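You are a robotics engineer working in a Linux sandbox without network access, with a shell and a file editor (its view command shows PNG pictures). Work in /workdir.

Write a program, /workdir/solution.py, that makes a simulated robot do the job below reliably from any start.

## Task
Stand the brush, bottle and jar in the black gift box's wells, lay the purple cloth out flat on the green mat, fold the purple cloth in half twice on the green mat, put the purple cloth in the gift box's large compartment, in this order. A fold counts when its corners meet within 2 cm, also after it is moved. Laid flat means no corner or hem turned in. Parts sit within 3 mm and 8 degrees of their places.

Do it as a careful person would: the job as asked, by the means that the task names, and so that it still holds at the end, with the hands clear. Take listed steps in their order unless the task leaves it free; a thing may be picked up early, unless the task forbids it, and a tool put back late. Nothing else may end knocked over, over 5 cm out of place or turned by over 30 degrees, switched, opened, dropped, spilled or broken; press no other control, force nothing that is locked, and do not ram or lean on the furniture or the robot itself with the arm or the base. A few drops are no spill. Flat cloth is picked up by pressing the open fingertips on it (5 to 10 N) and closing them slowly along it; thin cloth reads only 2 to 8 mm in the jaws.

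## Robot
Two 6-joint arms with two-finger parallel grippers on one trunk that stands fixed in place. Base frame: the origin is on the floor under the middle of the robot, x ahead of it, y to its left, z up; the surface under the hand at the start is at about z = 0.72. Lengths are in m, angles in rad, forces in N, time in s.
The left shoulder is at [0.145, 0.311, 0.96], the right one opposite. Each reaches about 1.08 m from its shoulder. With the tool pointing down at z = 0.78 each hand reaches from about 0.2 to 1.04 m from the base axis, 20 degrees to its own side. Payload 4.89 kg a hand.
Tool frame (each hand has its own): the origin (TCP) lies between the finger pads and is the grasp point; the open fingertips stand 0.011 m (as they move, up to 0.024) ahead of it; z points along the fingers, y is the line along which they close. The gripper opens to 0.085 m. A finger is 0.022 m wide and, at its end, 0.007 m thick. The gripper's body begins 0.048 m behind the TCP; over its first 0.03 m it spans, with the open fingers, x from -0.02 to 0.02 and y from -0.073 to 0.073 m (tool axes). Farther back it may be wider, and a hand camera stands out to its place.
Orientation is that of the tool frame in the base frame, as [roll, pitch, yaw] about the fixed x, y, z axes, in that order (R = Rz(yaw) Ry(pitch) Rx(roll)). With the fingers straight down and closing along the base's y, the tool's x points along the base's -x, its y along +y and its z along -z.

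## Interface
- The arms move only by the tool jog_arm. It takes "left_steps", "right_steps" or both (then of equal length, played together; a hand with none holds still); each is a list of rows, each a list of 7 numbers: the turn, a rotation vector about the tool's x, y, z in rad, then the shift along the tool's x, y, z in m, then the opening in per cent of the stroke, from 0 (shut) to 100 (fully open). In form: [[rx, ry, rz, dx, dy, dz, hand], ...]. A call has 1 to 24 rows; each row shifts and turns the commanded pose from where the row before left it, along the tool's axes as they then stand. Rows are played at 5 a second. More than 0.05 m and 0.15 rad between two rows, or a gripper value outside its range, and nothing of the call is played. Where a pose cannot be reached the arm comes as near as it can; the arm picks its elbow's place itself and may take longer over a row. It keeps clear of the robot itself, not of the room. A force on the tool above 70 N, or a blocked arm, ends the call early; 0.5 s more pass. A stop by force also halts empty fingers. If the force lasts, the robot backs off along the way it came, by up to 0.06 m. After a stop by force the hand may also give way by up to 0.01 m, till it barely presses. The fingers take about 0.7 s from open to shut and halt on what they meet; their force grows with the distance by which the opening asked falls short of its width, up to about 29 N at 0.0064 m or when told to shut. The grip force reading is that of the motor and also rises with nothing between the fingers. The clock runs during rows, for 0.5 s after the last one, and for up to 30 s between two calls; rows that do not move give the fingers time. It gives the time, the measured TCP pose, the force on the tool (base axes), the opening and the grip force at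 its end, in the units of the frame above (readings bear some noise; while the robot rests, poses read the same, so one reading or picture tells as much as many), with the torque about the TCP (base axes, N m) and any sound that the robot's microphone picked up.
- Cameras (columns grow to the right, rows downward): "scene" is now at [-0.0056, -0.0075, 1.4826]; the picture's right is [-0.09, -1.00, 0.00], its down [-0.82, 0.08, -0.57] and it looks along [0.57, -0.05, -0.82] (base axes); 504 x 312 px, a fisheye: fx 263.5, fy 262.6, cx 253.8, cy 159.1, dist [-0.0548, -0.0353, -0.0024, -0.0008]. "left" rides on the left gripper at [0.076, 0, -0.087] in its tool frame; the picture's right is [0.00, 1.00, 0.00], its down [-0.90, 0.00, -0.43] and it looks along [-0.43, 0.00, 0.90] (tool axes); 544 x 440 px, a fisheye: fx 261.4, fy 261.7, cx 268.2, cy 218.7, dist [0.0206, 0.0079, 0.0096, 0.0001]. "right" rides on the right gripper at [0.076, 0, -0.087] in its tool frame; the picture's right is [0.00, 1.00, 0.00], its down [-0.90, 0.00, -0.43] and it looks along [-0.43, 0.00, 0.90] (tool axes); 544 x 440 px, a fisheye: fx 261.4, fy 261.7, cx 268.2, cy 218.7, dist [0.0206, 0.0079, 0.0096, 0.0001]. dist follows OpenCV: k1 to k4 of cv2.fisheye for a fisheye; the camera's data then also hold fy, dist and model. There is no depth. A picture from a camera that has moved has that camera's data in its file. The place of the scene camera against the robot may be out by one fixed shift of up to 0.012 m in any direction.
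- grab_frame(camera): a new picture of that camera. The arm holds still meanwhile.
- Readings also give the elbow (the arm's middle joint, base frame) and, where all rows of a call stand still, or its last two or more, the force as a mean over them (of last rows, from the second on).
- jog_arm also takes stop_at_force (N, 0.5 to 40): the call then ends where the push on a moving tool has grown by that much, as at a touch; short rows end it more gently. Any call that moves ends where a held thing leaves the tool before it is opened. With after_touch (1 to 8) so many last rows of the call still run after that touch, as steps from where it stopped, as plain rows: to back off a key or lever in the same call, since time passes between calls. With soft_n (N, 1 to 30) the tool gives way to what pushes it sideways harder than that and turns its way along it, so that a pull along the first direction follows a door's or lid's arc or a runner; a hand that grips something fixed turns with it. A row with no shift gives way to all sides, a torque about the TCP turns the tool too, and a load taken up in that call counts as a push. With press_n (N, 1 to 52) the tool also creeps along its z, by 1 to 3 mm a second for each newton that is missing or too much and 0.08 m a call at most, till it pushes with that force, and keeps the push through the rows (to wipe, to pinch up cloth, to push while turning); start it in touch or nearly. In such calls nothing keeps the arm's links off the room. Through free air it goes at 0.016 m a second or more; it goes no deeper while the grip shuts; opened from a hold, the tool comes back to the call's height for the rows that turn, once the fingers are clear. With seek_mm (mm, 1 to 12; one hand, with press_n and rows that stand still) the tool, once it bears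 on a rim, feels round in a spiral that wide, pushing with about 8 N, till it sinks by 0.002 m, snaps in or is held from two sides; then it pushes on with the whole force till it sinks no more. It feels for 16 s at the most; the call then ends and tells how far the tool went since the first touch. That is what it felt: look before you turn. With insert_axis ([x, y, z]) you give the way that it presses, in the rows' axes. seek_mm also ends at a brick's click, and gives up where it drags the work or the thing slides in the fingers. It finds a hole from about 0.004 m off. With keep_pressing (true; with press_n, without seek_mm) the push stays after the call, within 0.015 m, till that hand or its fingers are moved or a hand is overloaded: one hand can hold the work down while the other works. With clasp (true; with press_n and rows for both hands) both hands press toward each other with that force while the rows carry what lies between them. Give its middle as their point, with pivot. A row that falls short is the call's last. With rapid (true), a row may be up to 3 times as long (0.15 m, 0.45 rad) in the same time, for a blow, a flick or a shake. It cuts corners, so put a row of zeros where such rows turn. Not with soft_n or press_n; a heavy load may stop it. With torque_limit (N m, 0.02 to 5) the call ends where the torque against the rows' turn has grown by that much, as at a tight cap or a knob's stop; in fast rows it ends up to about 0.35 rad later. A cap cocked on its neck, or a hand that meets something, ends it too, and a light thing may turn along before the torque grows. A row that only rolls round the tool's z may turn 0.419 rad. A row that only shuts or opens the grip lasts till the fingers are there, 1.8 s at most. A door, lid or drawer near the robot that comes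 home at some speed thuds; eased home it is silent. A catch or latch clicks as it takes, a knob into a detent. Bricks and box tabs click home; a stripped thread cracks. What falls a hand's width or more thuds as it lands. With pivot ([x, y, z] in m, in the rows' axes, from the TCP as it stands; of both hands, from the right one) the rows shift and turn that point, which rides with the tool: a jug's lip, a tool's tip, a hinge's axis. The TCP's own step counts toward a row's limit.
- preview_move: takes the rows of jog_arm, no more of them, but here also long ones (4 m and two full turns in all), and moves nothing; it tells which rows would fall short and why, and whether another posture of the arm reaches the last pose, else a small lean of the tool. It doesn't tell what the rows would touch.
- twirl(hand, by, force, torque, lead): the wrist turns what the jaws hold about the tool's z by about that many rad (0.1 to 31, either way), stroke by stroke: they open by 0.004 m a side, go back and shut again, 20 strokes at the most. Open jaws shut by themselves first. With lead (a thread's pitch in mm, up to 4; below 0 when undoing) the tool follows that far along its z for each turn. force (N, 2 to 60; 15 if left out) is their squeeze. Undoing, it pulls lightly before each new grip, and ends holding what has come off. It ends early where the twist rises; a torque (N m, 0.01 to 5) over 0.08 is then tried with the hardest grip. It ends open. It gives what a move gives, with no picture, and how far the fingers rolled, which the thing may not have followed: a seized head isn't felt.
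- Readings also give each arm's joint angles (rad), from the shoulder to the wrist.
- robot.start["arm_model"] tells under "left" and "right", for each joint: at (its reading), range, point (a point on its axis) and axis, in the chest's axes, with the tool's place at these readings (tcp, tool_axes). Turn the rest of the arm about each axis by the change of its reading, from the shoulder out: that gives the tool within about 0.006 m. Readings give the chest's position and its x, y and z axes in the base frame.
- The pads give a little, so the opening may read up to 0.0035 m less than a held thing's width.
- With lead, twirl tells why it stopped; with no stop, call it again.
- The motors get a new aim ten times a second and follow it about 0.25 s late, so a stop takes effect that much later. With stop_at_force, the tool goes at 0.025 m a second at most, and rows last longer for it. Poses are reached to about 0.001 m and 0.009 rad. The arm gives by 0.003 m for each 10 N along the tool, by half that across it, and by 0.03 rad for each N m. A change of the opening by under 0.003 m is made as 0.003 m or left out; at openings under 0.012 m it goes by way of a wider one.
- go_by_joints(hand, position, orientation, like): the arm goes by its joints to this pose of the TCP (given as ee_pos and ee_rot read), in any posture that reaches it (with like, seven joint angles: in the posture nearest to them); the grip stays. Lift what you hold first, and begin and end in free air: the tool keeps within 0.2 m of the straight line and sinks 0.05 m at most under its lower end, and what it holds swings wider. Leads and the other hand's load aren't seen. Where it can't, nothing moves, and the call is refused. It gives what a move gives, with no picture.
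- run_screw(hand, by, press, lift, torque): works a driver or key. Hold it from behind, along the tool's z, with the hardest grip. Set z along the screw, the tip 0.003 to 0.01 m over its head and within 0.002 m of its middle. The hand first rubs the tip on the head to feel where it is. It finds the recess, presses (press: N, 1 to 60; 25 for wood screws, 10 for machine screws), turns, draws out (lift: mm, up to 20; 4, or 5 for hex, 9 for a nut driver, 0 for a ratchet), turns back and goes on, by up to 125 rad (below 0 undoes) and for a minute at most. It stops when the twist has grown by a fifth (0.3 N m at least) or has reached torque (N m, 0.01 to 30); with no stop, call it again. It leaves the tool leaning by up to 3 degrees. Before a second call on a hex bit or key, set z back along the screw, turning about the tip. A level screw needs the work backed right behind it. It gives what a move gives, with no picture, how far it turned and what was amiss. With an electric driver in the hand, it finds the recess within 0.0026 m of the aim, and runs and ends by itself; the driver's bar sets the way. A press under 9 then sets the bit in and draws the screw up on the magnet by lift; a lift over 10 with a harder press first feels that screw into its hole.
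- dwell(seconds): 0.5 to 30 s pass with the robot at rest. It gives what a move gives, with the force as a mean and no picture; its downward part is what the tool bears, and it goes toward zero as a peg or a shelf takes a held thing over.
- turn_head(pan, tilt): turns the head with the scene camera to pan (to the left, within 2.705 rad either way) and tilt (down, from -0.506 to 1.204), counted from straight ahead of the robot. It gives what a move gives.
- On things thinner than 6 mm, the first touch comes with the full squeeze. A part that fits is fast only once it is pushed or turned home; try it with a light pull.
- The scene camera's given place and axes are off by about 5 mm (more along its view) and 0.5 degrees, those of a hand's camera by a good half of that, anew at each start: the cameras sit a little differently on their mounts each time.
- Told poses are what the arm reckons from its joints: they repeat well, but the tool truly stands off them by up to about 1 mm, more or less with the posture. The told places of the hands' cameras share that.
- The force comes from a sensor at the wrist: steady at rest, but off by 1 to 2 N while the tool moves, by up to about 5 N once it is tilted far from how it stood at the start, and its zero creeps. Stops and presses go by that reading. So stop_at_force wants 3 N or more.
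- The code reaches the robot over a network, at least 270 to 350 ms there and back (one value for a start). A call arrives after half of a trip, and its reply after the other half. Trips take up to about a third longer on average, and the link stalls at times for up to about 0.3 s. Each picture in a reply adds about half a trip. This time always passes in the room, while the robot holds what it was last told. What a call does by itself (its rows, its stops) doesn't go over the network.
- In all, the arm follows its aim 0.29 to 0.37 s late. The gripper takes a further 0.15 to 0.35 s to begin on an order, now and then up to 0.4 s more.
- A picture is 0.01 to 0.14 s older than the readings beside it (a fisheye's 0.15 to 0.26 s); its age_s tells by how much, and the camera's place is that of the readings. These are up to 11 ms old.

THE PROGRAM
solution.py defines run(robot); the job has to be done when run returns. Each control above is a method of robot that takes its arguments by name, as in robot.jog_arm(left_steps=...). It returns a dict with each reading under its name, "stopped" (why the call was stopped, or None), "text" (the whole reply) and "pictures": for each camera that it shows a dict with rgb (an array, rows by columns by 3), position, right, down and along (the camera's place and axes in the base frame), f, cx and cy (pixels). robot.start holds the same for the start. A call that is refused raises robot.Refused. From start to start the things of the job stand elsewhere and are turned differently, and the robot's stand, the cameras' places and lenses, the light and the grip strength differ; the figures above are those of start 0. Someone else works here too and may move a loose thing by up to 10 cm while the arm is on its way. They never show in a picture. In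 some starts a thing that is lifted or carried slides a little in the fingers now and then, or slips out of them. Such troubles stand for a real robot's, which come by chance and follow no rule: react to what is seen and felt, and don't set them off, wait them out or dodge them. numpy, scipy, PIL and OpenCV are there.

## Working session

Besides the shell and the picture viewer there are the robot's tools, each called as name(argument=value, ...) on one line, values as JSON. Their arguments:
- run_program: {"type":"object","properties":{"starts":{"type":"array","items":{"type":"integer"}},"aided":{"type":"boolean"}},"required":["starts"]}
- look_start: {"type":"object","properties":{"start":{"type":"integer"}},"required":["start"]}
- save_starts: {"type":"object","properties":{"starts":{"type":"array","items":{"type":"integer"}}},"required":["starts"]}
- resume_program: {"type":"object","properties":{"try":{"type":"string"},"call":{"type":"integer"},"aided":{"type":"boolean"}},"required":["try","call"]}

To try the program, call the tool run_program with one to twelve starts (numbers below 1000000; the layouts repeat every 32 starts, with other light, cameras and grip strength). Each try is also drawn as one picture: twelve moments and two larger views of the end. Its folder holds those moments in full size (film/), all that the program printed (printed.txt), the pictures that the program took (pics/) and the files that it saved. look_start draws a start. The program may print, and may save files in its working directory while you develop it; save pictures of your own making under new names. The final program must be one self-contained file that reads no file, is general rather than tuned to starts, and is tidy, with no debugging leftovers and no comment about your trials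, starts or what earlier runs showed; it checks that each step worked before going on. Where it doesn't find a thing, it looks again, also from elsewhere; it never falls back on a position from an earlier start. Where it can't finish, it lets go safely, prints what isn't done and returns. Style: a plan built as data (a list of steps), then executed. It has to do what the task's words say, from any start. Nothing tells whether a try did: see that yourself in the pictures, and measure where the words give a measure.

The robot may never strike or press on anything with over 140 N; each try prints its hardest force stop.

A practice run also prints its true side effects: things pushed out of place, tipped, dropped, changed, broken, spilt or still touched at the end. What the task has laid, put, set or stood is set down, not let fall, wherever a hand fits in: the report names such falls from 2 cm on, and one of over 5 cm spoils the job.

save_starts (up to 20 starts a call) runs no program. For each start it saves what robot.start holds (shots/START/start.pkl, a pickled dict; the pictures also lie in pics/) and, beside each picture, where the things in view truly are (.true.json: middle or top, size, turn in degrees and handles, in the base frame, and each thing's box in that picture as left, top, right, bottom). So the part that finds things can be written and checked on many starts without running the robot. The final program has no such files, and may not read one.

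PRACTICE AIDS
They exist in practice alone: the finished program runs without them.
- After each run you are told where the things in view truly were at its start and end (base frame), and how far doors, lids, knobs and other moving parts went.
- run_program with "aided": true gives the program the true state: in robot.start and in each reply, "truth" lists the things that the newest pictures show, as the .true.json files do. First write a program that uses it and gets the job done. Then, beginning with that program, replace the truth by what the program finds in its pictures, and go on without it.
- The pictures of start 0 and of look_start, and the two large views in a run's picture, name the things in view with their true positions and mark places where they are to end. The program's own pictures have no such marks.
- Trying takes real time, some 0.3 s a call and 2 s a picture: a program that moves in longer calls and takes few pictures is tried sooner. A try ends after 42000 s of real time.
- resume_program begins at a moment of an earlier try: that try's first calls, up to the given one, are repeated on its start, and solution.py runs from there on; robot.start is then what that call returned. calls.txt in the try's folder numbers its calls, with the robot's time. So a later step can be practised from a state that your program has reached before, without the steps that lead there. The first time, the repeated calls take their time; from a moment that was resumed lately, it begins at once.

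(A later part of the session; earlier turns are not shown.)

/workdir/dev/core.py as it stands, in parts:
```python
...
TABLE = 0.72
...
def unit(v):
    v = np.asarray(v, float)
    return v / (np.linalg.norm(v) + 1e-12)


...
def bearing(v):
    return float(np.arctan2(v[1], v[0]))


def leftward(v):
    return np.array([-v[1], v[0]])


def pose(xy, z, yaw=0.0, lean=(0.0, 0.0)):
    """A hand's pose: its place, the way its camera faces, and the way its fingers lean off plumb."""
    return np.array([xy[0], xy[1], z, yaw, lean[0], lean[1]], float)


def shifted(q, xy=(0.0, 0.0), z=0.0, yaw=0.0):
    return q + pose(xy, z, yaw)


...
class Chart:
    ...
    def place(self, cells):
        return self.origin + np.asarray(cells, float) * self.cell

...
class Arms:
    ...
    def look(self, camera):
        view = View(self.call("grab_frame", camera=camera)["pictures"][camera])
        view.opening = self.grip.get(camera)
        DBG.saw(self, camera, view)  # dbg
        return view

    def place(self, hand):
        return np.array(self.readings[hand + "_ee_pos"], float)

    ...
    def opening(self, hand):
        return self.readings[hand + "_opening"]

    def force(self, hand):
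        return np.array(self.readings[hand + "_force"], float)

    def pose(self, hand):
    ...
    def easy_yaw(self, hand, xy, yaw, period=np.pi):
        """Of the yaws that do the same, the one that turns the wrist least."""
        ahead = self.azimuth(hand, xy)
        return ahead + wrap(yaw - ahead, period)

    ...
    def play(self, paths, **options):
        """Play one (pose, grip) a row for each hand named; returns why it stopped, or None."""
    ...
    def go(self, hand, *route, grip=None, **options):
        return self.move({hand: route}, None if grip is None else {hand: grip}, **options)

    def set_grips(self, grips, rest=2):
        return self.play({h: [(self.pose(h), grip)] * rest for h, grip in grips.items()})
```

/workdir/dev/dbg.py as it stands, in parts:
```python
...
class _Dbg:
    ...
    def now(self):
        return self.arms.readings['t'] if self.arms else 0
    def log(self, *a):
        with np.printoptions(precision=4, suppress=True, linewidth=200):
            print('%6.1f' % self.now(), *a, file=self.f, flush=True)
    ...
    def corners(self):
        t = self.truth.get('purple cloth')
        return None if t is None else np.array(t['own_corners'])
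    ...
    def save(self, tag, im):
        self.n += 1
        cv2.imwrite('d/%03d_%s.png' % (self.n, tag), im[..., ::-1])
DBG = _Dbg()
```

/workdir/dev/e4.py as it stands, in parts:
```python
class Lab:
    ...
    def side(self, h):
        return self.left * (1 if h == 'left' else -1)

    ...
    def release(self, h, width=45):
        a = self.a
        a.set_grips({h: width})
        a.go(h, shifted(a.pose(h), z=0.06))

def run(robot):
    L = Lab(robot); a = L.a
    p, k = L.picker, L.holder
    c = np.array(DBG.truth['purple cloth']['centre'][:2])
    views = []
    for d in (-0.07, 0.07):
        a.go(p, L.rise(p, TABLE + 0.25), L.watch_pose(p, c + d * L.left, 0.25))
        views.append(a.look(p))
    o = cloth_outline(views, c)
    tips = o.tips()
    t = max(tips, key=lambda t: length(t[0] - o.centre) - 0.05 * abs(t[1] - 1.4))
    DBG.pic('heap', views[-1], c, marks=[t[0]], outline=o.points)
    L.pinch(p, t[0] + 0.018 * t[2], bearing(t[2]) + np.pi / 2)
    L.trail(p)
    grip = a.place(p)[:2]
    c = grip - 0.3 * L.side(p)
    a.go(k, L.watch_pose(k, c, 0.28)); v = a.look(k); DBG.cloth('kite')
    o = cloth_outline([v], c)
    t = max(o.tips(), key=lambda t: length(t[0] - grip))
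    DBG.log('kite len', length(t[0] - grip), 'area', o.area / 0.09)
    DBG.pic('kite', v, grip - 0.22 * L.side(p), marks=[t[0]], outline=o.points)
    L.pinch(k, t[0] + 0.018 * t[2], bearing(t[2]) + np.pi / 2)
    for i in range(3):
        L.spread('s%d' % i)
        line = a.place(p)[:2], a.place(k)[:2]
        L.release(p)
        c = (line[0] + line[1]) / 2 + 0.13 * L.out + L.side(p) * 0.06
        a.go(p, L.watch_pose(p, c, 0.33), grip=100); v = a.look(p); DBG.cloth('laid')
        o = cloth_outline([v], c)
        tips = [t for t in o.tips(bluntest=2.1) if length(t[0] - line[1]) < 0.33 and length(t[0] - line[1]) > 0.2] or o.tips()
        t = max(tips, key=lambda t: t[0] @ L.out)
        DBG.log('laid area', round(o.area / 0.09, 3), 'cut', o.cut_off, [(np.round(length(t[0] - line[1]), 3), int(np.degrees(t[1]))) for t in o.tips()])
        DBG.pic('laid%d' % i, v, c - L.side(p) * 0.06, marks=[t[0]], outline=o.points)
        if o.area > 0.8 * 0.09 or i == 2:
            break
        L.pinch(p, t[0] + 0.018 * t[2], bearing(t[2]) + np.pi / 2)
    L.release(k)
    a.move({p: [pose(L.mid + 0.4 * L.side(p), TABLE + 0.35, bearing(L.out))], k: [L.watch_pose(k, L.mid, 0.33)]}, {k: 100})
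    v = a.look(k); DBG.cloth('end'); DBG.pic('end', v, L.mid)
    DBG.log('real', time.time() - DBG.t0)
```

```bash
cd /workdir; python3 dev/grid.py 007 220; grep -h -v "TRUE" runs/007_start{4,16}/log.txt | cut -c1-220
```

```text
(1980, 1760)
   9.8 stopped stopped in row 4 (left hand): the force on the tool changed by as much as was asked; the commanded pose now lies on the row's line, as far along as th
  14.1 pinch left [0.5354 0.2868] touch [0.5357 0.2877 0.7449] end [0.5359 0.2874 0.7463] [ 0.4 -0.2  7.7] opening 0.0027
  18.7 lifted opening 0.0027
  31.8 kite len 0.2691733457688809 area 0.38067638166458606
  38.5 stopped stopped in row 4 (right hand): the force on the tool changed by as much as was asked; the commanded pose now lies on the row's line, as far along as t
  47.1 pinch right [0.5841 0.0536] touch [0.5847 0.0542 0.7443] end [0.5847 0.0544 0.7461] [-0.1 -0.8  6.6] opening 0.007
  53.2 spread span 0.25 taut 0.299 [array([ 0.2, -2.7, -0.6]), array([-0.2,  2. , -0.2])] openings [0.0027, 0.002]
  68.9 laid area 0.311 cut False [(np.float64(0.039), 96), (np.float64(0.186), 96), (np.float64(0.302), 32)]
  74.3 stopped stopped in row 5 (left hand): the force on the tool changed by as much as was asked; the commanded pose now lies on the row's line, as far along as th
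  78.1 pinch left [0.3846 0.1998] touch [0.3852 0.1995 0.7428] end [0.3849 0.1993 0.7441] [-3.6 -0.2  7.2] opening 0.0023
  84.7 stopped stopped in row 7 (right hand): the force on the tool changed by as much as was asked; the commanded pose now lies on the row's line, as far along as t
  84.7 spread span 0.292 taut 0.337 [array([-0.3, -2.8,  0.1]), array([-0.3,  2.8,  0.2])] openings [0.0023, 0.002]
 100.7 laid area 0.329 cut False [(np.float64(0.042), 97), (np.float64(0.183), 102), (np.float64(0.342), 45), (np.float64(0.027), 102)]
 105.8 stopped stopped in row 4 (left hand): the force on the tool changed by as much as was asked; the commanded pose now lies on the row's line, as far along as th
 109.8 pinch left [0.52   0.0005] touch [0.5207 0.0011 0.7454] end [0.5208 0.0007 0.7466] [0.1 1.  6.7] opening 0.0
 115.9 spread span 0.173 taut 0.222 [array([-0.3, -0.3,  0.2]), array([0.2, 0.3, 0.4])] openings [0.0, 0.002]
 131.8 laid area 0.276 cut False [(np.float64(0.246), 129), (np.float64(0.291), 93), (np.float64(0.244), 121), (np.float64(0.06), 111), (np.float64(0.019), 81)]
 140.4 real 1126.705985069275
  10.6 stopped stopped in row 4 (right hand): the force on the tool changed by as much as was asked; the commanded pose now lies on the row's line, as far along as t
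  18.4 pinch right [ 0.5642 -0.7572] touch [ 0.5645 -0.758   0.7437] end [ 0.5643 -0.7577  0.7448] [-1.1  1.1  6.9] opening 0.0066
  22.9 lifted opening 0.0023
  34.3 kite len 0.3082837176486225 area 0.4058816898400947
  41.1 stopped stopped in row 5 (left hand): the force on the tool changed by as much as was asked; the commanded pose now lies on the row's line, as far along as th
  49.2 pinch left [ 0.5807 -0.4114] touch [ 0.583  -0.4026  0.7449] end [ 0.5815 -0.4042  0.7463] [-1.8  0.3  7.3] opening 0.0023
  54.4 spread span 0.297 taut 0.346 [array([ 0. , -2.2, -0.1]), array([0.4, 3. , 0.6])] openings [0.002, 0.0023]
  68.3 laid area 0.222 cut False [(np.float64(0.352), 72), (np.float64(0.182), 109), (np.float64(0.006), 59)]
  73.3 stopped stopped in row 4 (right hand): the force on the tool changed by as much as was asked; the commanded pose now lies on the row's line, as far along as t
  81.9 pinch right [ 0.4586 -0.4442] touch [ 0.4585 -0.4449  0.7461] end [ 0.4586 -0.4446  0.7482] [-1.1  1.1  6.7] opening 0.0074
  83.4 stopped stopped in row 3 (right hand): the held thing left the tool; the commanded pose is now the measured one
  99.7 spread span 0.175 taut 0.225 [array([-0.3, -1.3, -0.4]), array([-0.5,  0.1,  0. ])] openings [0.002, 0.0]
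 115.5 laid area 0.242 cut False [(np.float64(0.319), 132), (np.float64(0.303), 101), (np.float64(0.068), 122), (np.float64(0.02), 37), (np.float64(0.287), 120)]
 121.0 stopped stopped in row 4 (right hand): the force on the tool changed by as much as was asked; the commanded pose now lies on the row's line, as far along as t
 129.4 pinch right [ 0.6812 -0.3146] touch [ 0.6824 -0.3148  0.7446] end [ 0.6815 -0.3139  0.746 ] [-2.1  0.3  5.1] opening 0.0086
 136.2 stopped stopped in row 6 (right hand): the force on the tool changed by as much as was asked; the commanded pose now lies on the row's line, as far along as t
 136.2 spread span 0.292 taut 0.328 [array([-0.2, -2.8,  1. ]), array([-0.2,  3. ,  0.1])] openings [0.002, 0.0043]
 150.5 laid area 0.318 cut False [(np.float64(0.327), 60), (np.float64(0.258), 108), (np.float64(0.014), 47), (np.float64(0.34), 98)]
 162.1 real 1221.6503858566284
```

View /workdir/v/a.png

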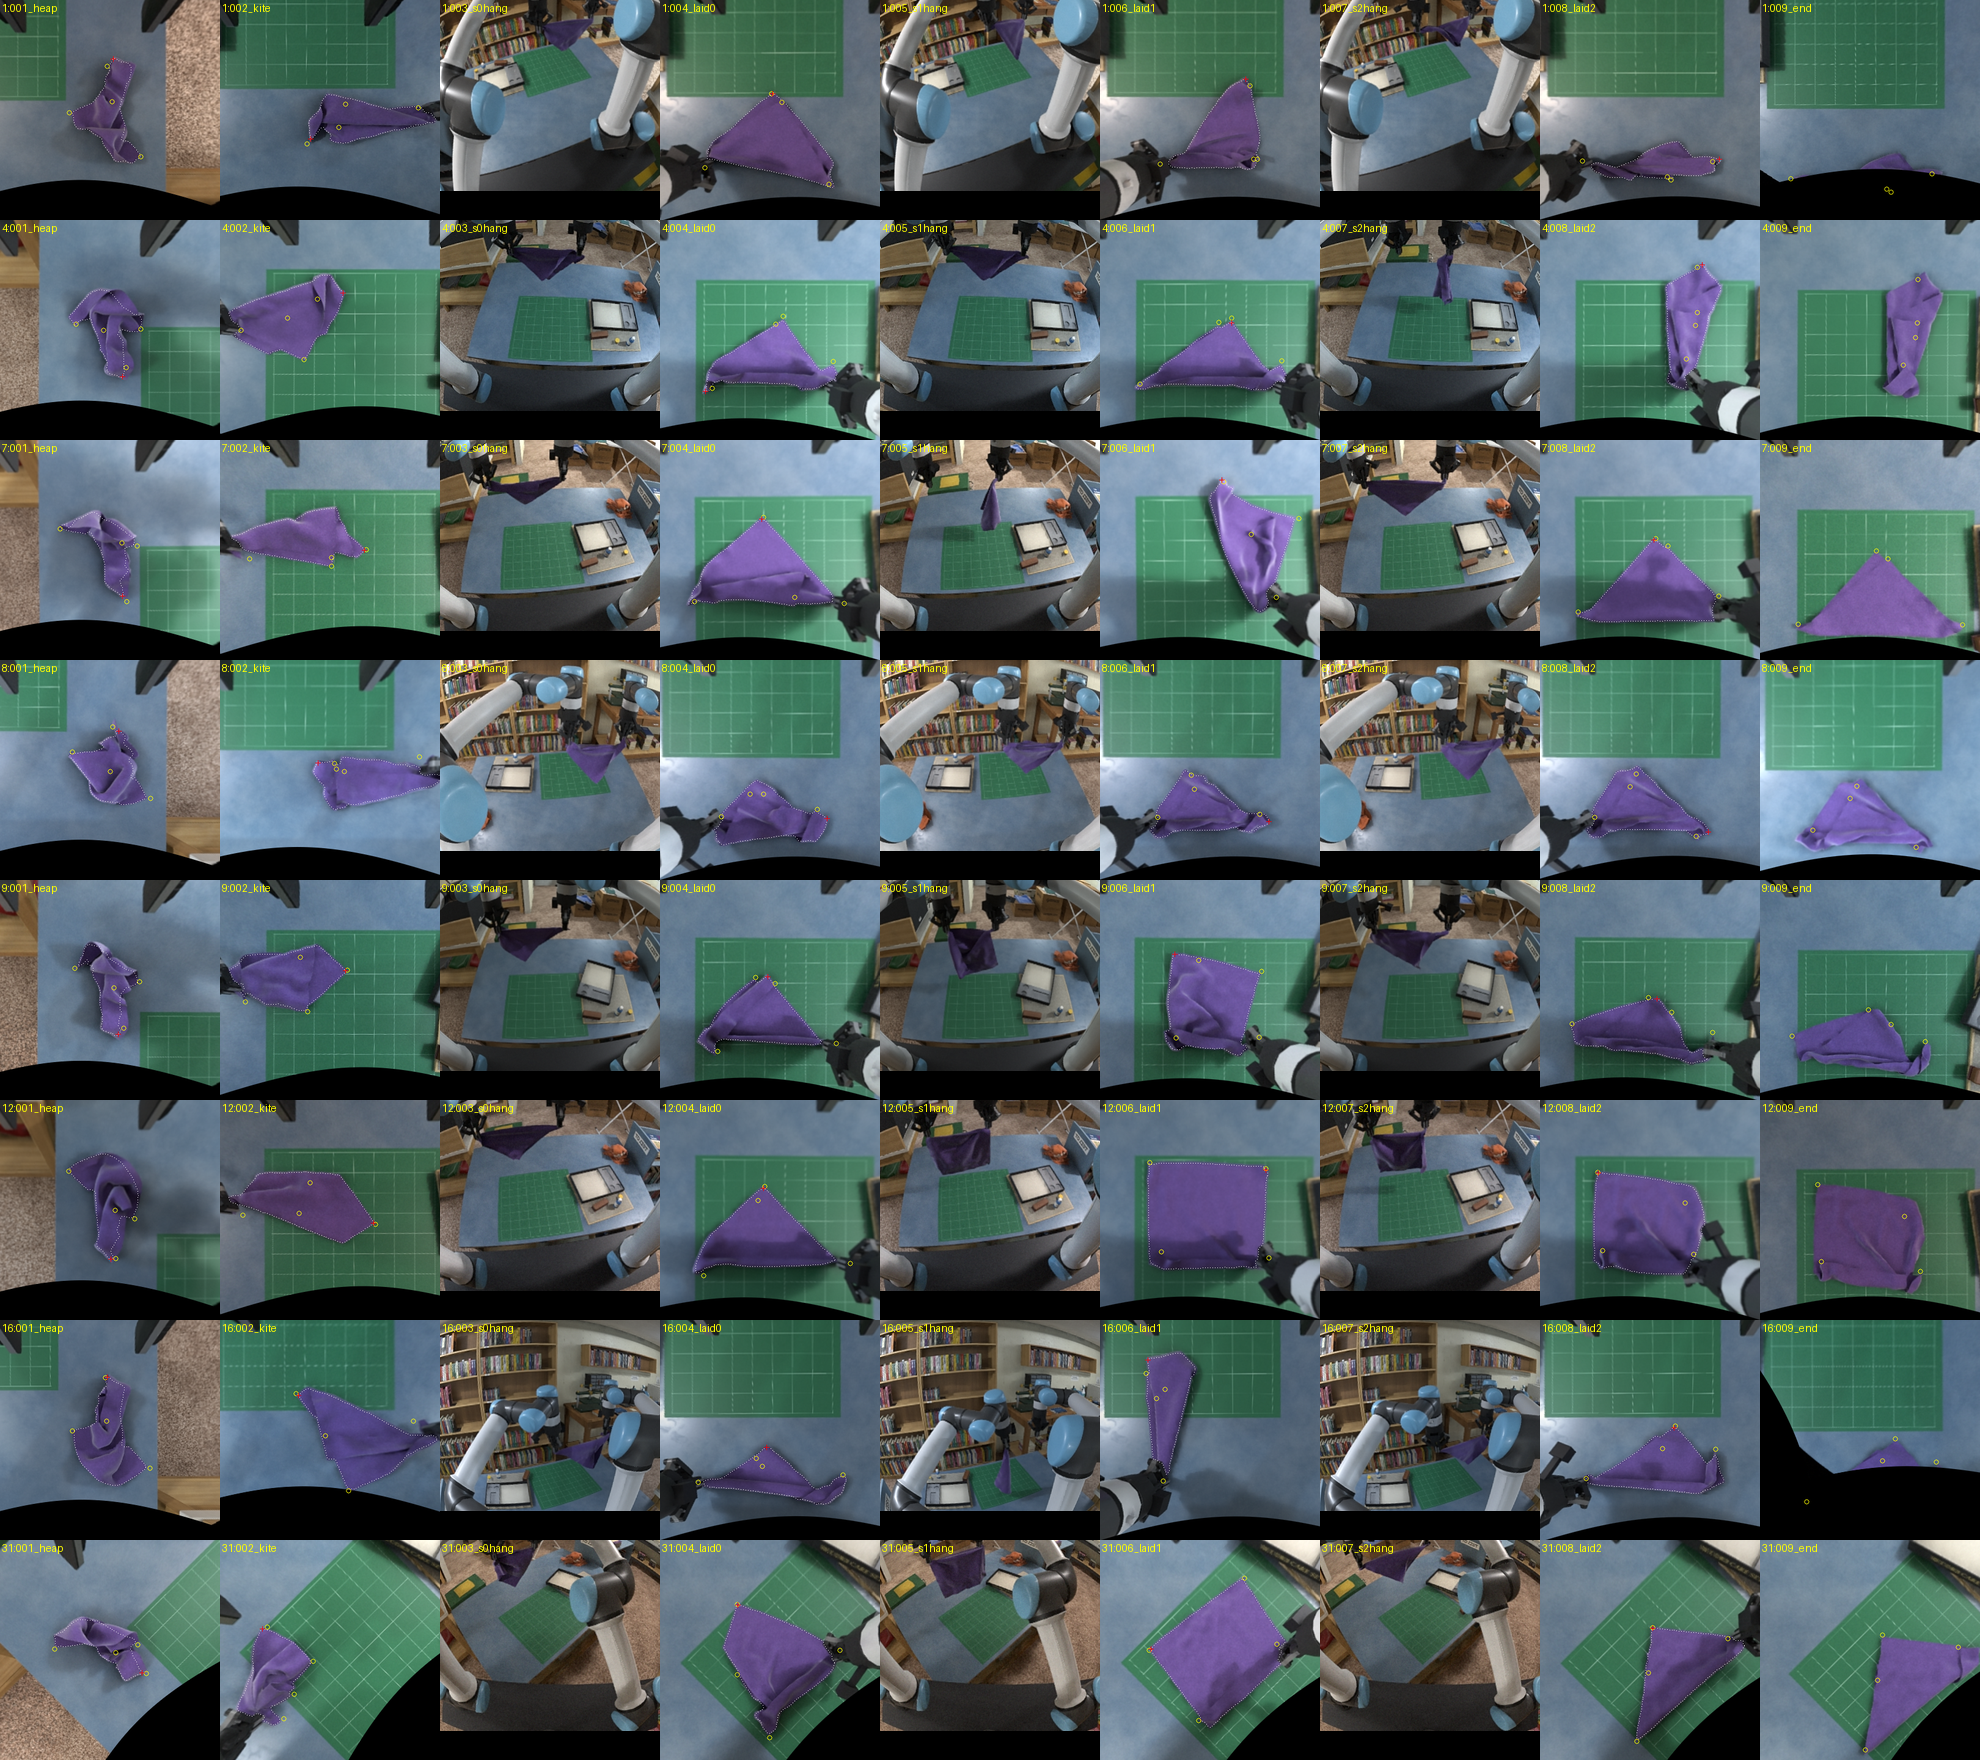

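```bash
cd /workdir; grep -h "laid TRUE" runs/007_start{12,31,7}/log.txt | cut -c1-100; grep -h "laid area" runs/007_start{12,31}/log.txt | cut -c1-30;  for s in 12 31; do echo; grep grab runs/007_start$s/calls.txt | tr '\n' ';'; done
python3 - <<'E'
s=open('/workdir/dev/e4.py').read()
s=s[:s.index('def run(robot)')]
s+='''
def run(robot):
    L = Lab(robot); a = L.a
    p, k = L.picker, L.holder
    a.grip[k] = 0
    L.release(k)
    a.go(k, pose(L.mid + 0.45 * L.side(k), TABLE + 0.35, bearing(L.out)))
    def crop(v): return v.rgb[130:370, 148:388]
    tests = [('out', 0.019, 0.016, 'edge', 45), ('on', 0.028, 0.016, 'edge', 45), ('diag', 0.02, 0.02, 'diag', 45), ('across', 0.022, 0.022, 'across', 35), ('small', 0.017, 0.014, 'edge', 24), ('smallout', 0.010, 0.014, 'edge', 28)]
    for n, (name, d1, d2, how, width) in enumerate(tests):
        a.look('scene'); c = DBG.corners()[:, :2]
        far = np.argsort(-(c @ L.out))[:2]; far = far[np.argsort(c[far] @ L.left)]
        i = far[n % 2]; j = far[1 - n % 2]
        e2 = unit(c[j] - c[i]); e1 = leftward(e2); e1 *= -np.sign(e1 @ L.out)
        xy = c[i] + d1 * e1 + d2 * e2
        closing = {'edge': bearing(e1), 'diag': bearing(e1 + e2), 'across': bearing(e1 - e2)}[how]
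        h = p
        yaw = a.easy_yaw(h, xy, closing + np.pi / 2)
        q = pose(xy, TABLE + 0.03, yaw)
        a.go(h, shifted(q, z=0.04), shifted(q, z=0.004), grip=width)
        a.go(h, shifted(q, z=-0.02), step=0.008, stop_at_force=4)
        q = a.pose(h); t0 = DBG.now()
        DBG.save(name + '_touch', crop(a.look(h)))
        a.play({h: [(q, g) for g in [width, *np.linspace(width, 0, 6), 0]]}, press_n=7)
        DBG.log(name, 'touch', q[2], 'end', a.place(h)[2], a.force(h), 'opening', a.opening(h), 'took', DBG.now() - t0, 'corner', (DBG.corners()[i] - a.place(h)).round(3))
        DBG.save(name + '_shut', crop(a.look(h)))
        a.go(h, shifted(q, e1 * 0.015, z=0.04))
        DBG.save(name + '_up', crop(a.look(h)))
        DBG.log('   up opening', a.opening(h), a.readings[h + '_grasp_force'], 'corner rel', (DBG.corners()[i] - a.place(h)).round(3))
        a.go(h, shifted(q, -e1 * 0.004, z=0.005))
        a.set_grips({h: width + 10})
        a.go(h, shifted(q, z=0.05))
        DBG.save(name + '_after', crop(a.look(h)))
        DBG.log('   after moved', (DBG.corners()[i] - [*c[i], 0.72]).round(3), 'along e1', (DBG.corners()[i][:2] - c[i]) @ e1)
    DBG.log('real', time.time() - DBG.t0)
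'''
open('/workdir/dev/e5.py','w').write(s)
E
cat dev/core.py dev/dbg.py dev/sheet.py dev/e5.py > solution.py
```

```text
  64.7 laid TRUE open 0.46 top 0.753 sides [0.265 0.283 0.274 0.228] [[0.356, 0.212, 0.721], [0.575,
  93.6 laid TRUE open 0.86 top 0.735 sides [0.221 0.264 0.219 0.285] [[0.634, 0.196, 0.728], [0.415,
 129.1 laid TRUE open 0.7 top 0.741 sides [0.227 0.127 0.223 0.191] [[0.612, 0.178, 0.724], [0.537, 
  66.4 laid TRUE open 0.57 top 0.753 sides [0.174 0.172 0.276 0.275] [[0.4, 0.119, 0.721], [0.555, 0
  97.5 laid TRUE open 0.8 top 0.746 sides [0.294 0.211 0.268 0.182] [[0.791, 0.035, 0.729], [0.613, 
 129.7 laid TRUE open 0.43 top 0.744 sides [0.283 0.172 0.213 0.187] [[0.671, 0.112, 0.728], [0.391,
  67.5 laid TRUE open 0.51 top 0.769 sides [0.251 0.123 0.29  0.271] [[0.392, 0.233, 0.769], [0.403,
 100.4 laid TRUE open 0.45 top 0.756 sides [0.147 0.167 0.201 0.205] [[0.685, 0.017, 0.721], [0.556,
 131.1 laid TRUE open 0.48 top 0.746 sides [0.274 0.175 0.21  0.263] [[0.367, 0.226, 0.732], [0.528,
  64.7 laid area 0.412 cut Fal
  93.6 laid area 0.792 cut Fal
 129.1 laid area 0.638 cut Fal
  66.4 laid area 0.509 cut Fal
  97.5 laid area 0.719 cut Fal
 129.7 laid area 0.382 cut Fal

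1 0.2 s grab_frame;3 3.0 s grab_frame;5 5.5 s grab_frame;11 25.0 s grab_frame;14 34.4 s grab_frame;22 54.0 s grab_frame;27 65.1 s grab_frame;35 83.0 s grab_frame;40 93.9 s grab_frame;48 117.2 s grab_frame;53 129.4 s grab_frame;58 140.8 s grab_frame;
1 0.2 s grab_frame;3 3.2 s grab_frame;5 5.8 s grab_frame;11 26.4 s grab_frame;14 36.1 s grab_frame;22 53.5 s grab_frame;27 66.8 s grab_frame;35 85.5 s grab_frame;40 97.9 s grab_frame;48 116.9 s grab_frame;53 130.1 s grab_frame;57 136.9 s grab_frame;
```

resume_program(try="007_start12", call=40, aided=true)

```text
start 12: the program ran to its end; ended at 217 s after 76 calls; force stops 0; side effects: none; picture: runs/008_start12/film.png
truly, at the start (base frame, m): black gift box middle [0.503, -0.361, 0.743], turned -81.0 degrees; velvet brush middle [0.355, -0.332, 0.743], turned -159.0 degrees; cleaner bottle middle [0.339, -0.432, 0.766], turned -81.0 degrees; stylus gel jar middle [0.383, -0.473, 0.74], turned -109.0 degrees; purple cloth middle [0.71, 0.35, 0.739], its own corners [[0.59, 0.335, 0.721], [0.709, 0.337, 0.721], [0.804, 0.45, 0.726], [0.687, 0.289, 0.721]], 26% lying open; green mat top [0.44, 0.01, 0.72], turned -90.0 degrees; gift box's large compartment top [0.496, -0.317, 0.732], turned -81.0 degrees; care set board middle [0.448, -0.369, 0.724], turned -81.0 degrees; orange t-shirt middle [0.741, -0.602, 0.752], its own corners (two of the hem, then the upper outer ends) [[0.745, -0.681, 0.721], [0.737, -0.609, 0.721], [0.839, -0.553, 0.721], [0.664, -0.657, 0.721]], the middle of its top edge [0.763, -0.518, 0.725], 20% lying open
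truly, at the end (base frame, m): black gift box middle [0.503, -0.361, 0.743], turned -81.0 degrees; velvet brush middle [0.355, -0.332, 0.743], turned -159.0 degrees; cleaner bottle middle [0.339, -0.432, 0.766], turned -81.0 degrees; stylus gel jar middle [0.383, -0.473, 0.74], turned -109.0 degrees; purple cloth middle [0.526, 0.048, 0.723], its own corners [[0.665, 0.195, 0.73], [0.454, 0.162, 0.727], [0.44, -0.098, 0.754], [0.665, -0.087, 0.722]], 84% lying open; green mat top [0.44, 0.01, 0.72], turned -90.0 degrees; gift box's large compartment top [0.496, -0.317, 0.732], turned -81.0 degrees; care set board middle [0.448, -0.369, 0.724], turned -81.0 degrees; orange t-shirt middle [0.741, -0.602, 0.752], its own corners (two of the hem, then the upper outer ends) [[0.745, -0.681, 0.721], [0.737, -0.609, 0.721], [0.839, -0.553, 0.721], [0.664, -0.657, 0.721]], the middle of its top edge [0.763, -0.518, 0.725], 20% lying open
truly, parts that move: white carton left bottom flap turns from 90 (shut) to 0 (open) degrees: 0 at the start, 0 to 0 on the way, 0 at the end; white carton back bottom flap turns from 90 (shut) to 0 (open) degrees: 0 at the start, 0 to 0 on the way, 0 at the end; white carton front bottom flap turns from 90 (shut) to 0 (open) degrees: 0 at the start, 0 to 0 on the way, 0 at the end
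```

```bash
cd /workdir; R=$(ls runs | tail -1); echo $R; python3 dev/grid.py ${R:0:3} 240; grep -v stopped runs/$R/log.txt | cut -c1-200
```

```text
008_start12
(1920, 720)
 112.3 out touch 0.7441 end 0.7454 [-2.   0.7  6.5] opening 0.0025 took 4.5 corner [ 0.023 -0.025 -0.024]
 114.0    up opening 0.0025 17.7 corner rel [ 0.007 -0.023 -0.037]
 119.0    after moved [ 0.02  -0.005  0.001] along e1 -0.020221231312516255
 128.0 on touch 0.7444 end 0.7455 [-0.1 -0.2  6.9] opening 0.0025 took 4.0 corner [ 0.027  0.017 -0.025]
 129.6    up opening 0.0025 22.0 corner rel [ 0.009  0.017 -0.031]
 134.8    after moved [0.011 0.001 0.007] along e1 -0.011012705359113709
 151.0 diag touch 0.7439 end 0.7451 [0.3 0.5 6. ] opening 0.0047 took 8.800000000000011 corner [ 0.02  -0.021 -0.025]
 153.2    up opening 0.0025 21.8 corner rel [ 0.001 -0.004 -0.036]
 158.1    after moved [ 0.002 -0.003  0.001] along e1 -0.002010368587757977
 167.6 across touch 0.745 end 0.7454 [0.4 0.  6.6] opening 0.0025 took 4.400000000000006 corner [ 0.023  0.021 -0.023]
 169.2    up opening 0.0025 22.3 corner rel [ 0.022  0.021 -0.012]
 174.1    after moved [0.003 0.002 0.017] along e1 -0.0029206324099201914
 189.6 small touch 0.7456 end 0.7452 [0.1 0.2 7.3] opening 0.0011 took 8.199999999999989 corner [ 0.018 -0.014 -0.021]
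 191.4    up opening 0.0004 0.0 corner rel [ 0.041 -0.018 -0.06 ]
 196.3    after moved [ 0.01  -0.003  0.002] along e1 -0.010092461718877233
 209.4 smallout touch 0.7455 end 0.7455 [-1.3  0.4  6.7] opening 0.0036 took 8.200000000000017 corner [ 0.008  0.013 -0.016]
 211.6    up opening 0.0021 21.3 corner rel [ 0.     0.007 -0.011]
 216.3    after moved [0.003 0.    0.01 ] along e1 -0.002999981003449863
 216.3 real 1270.02387881279
```

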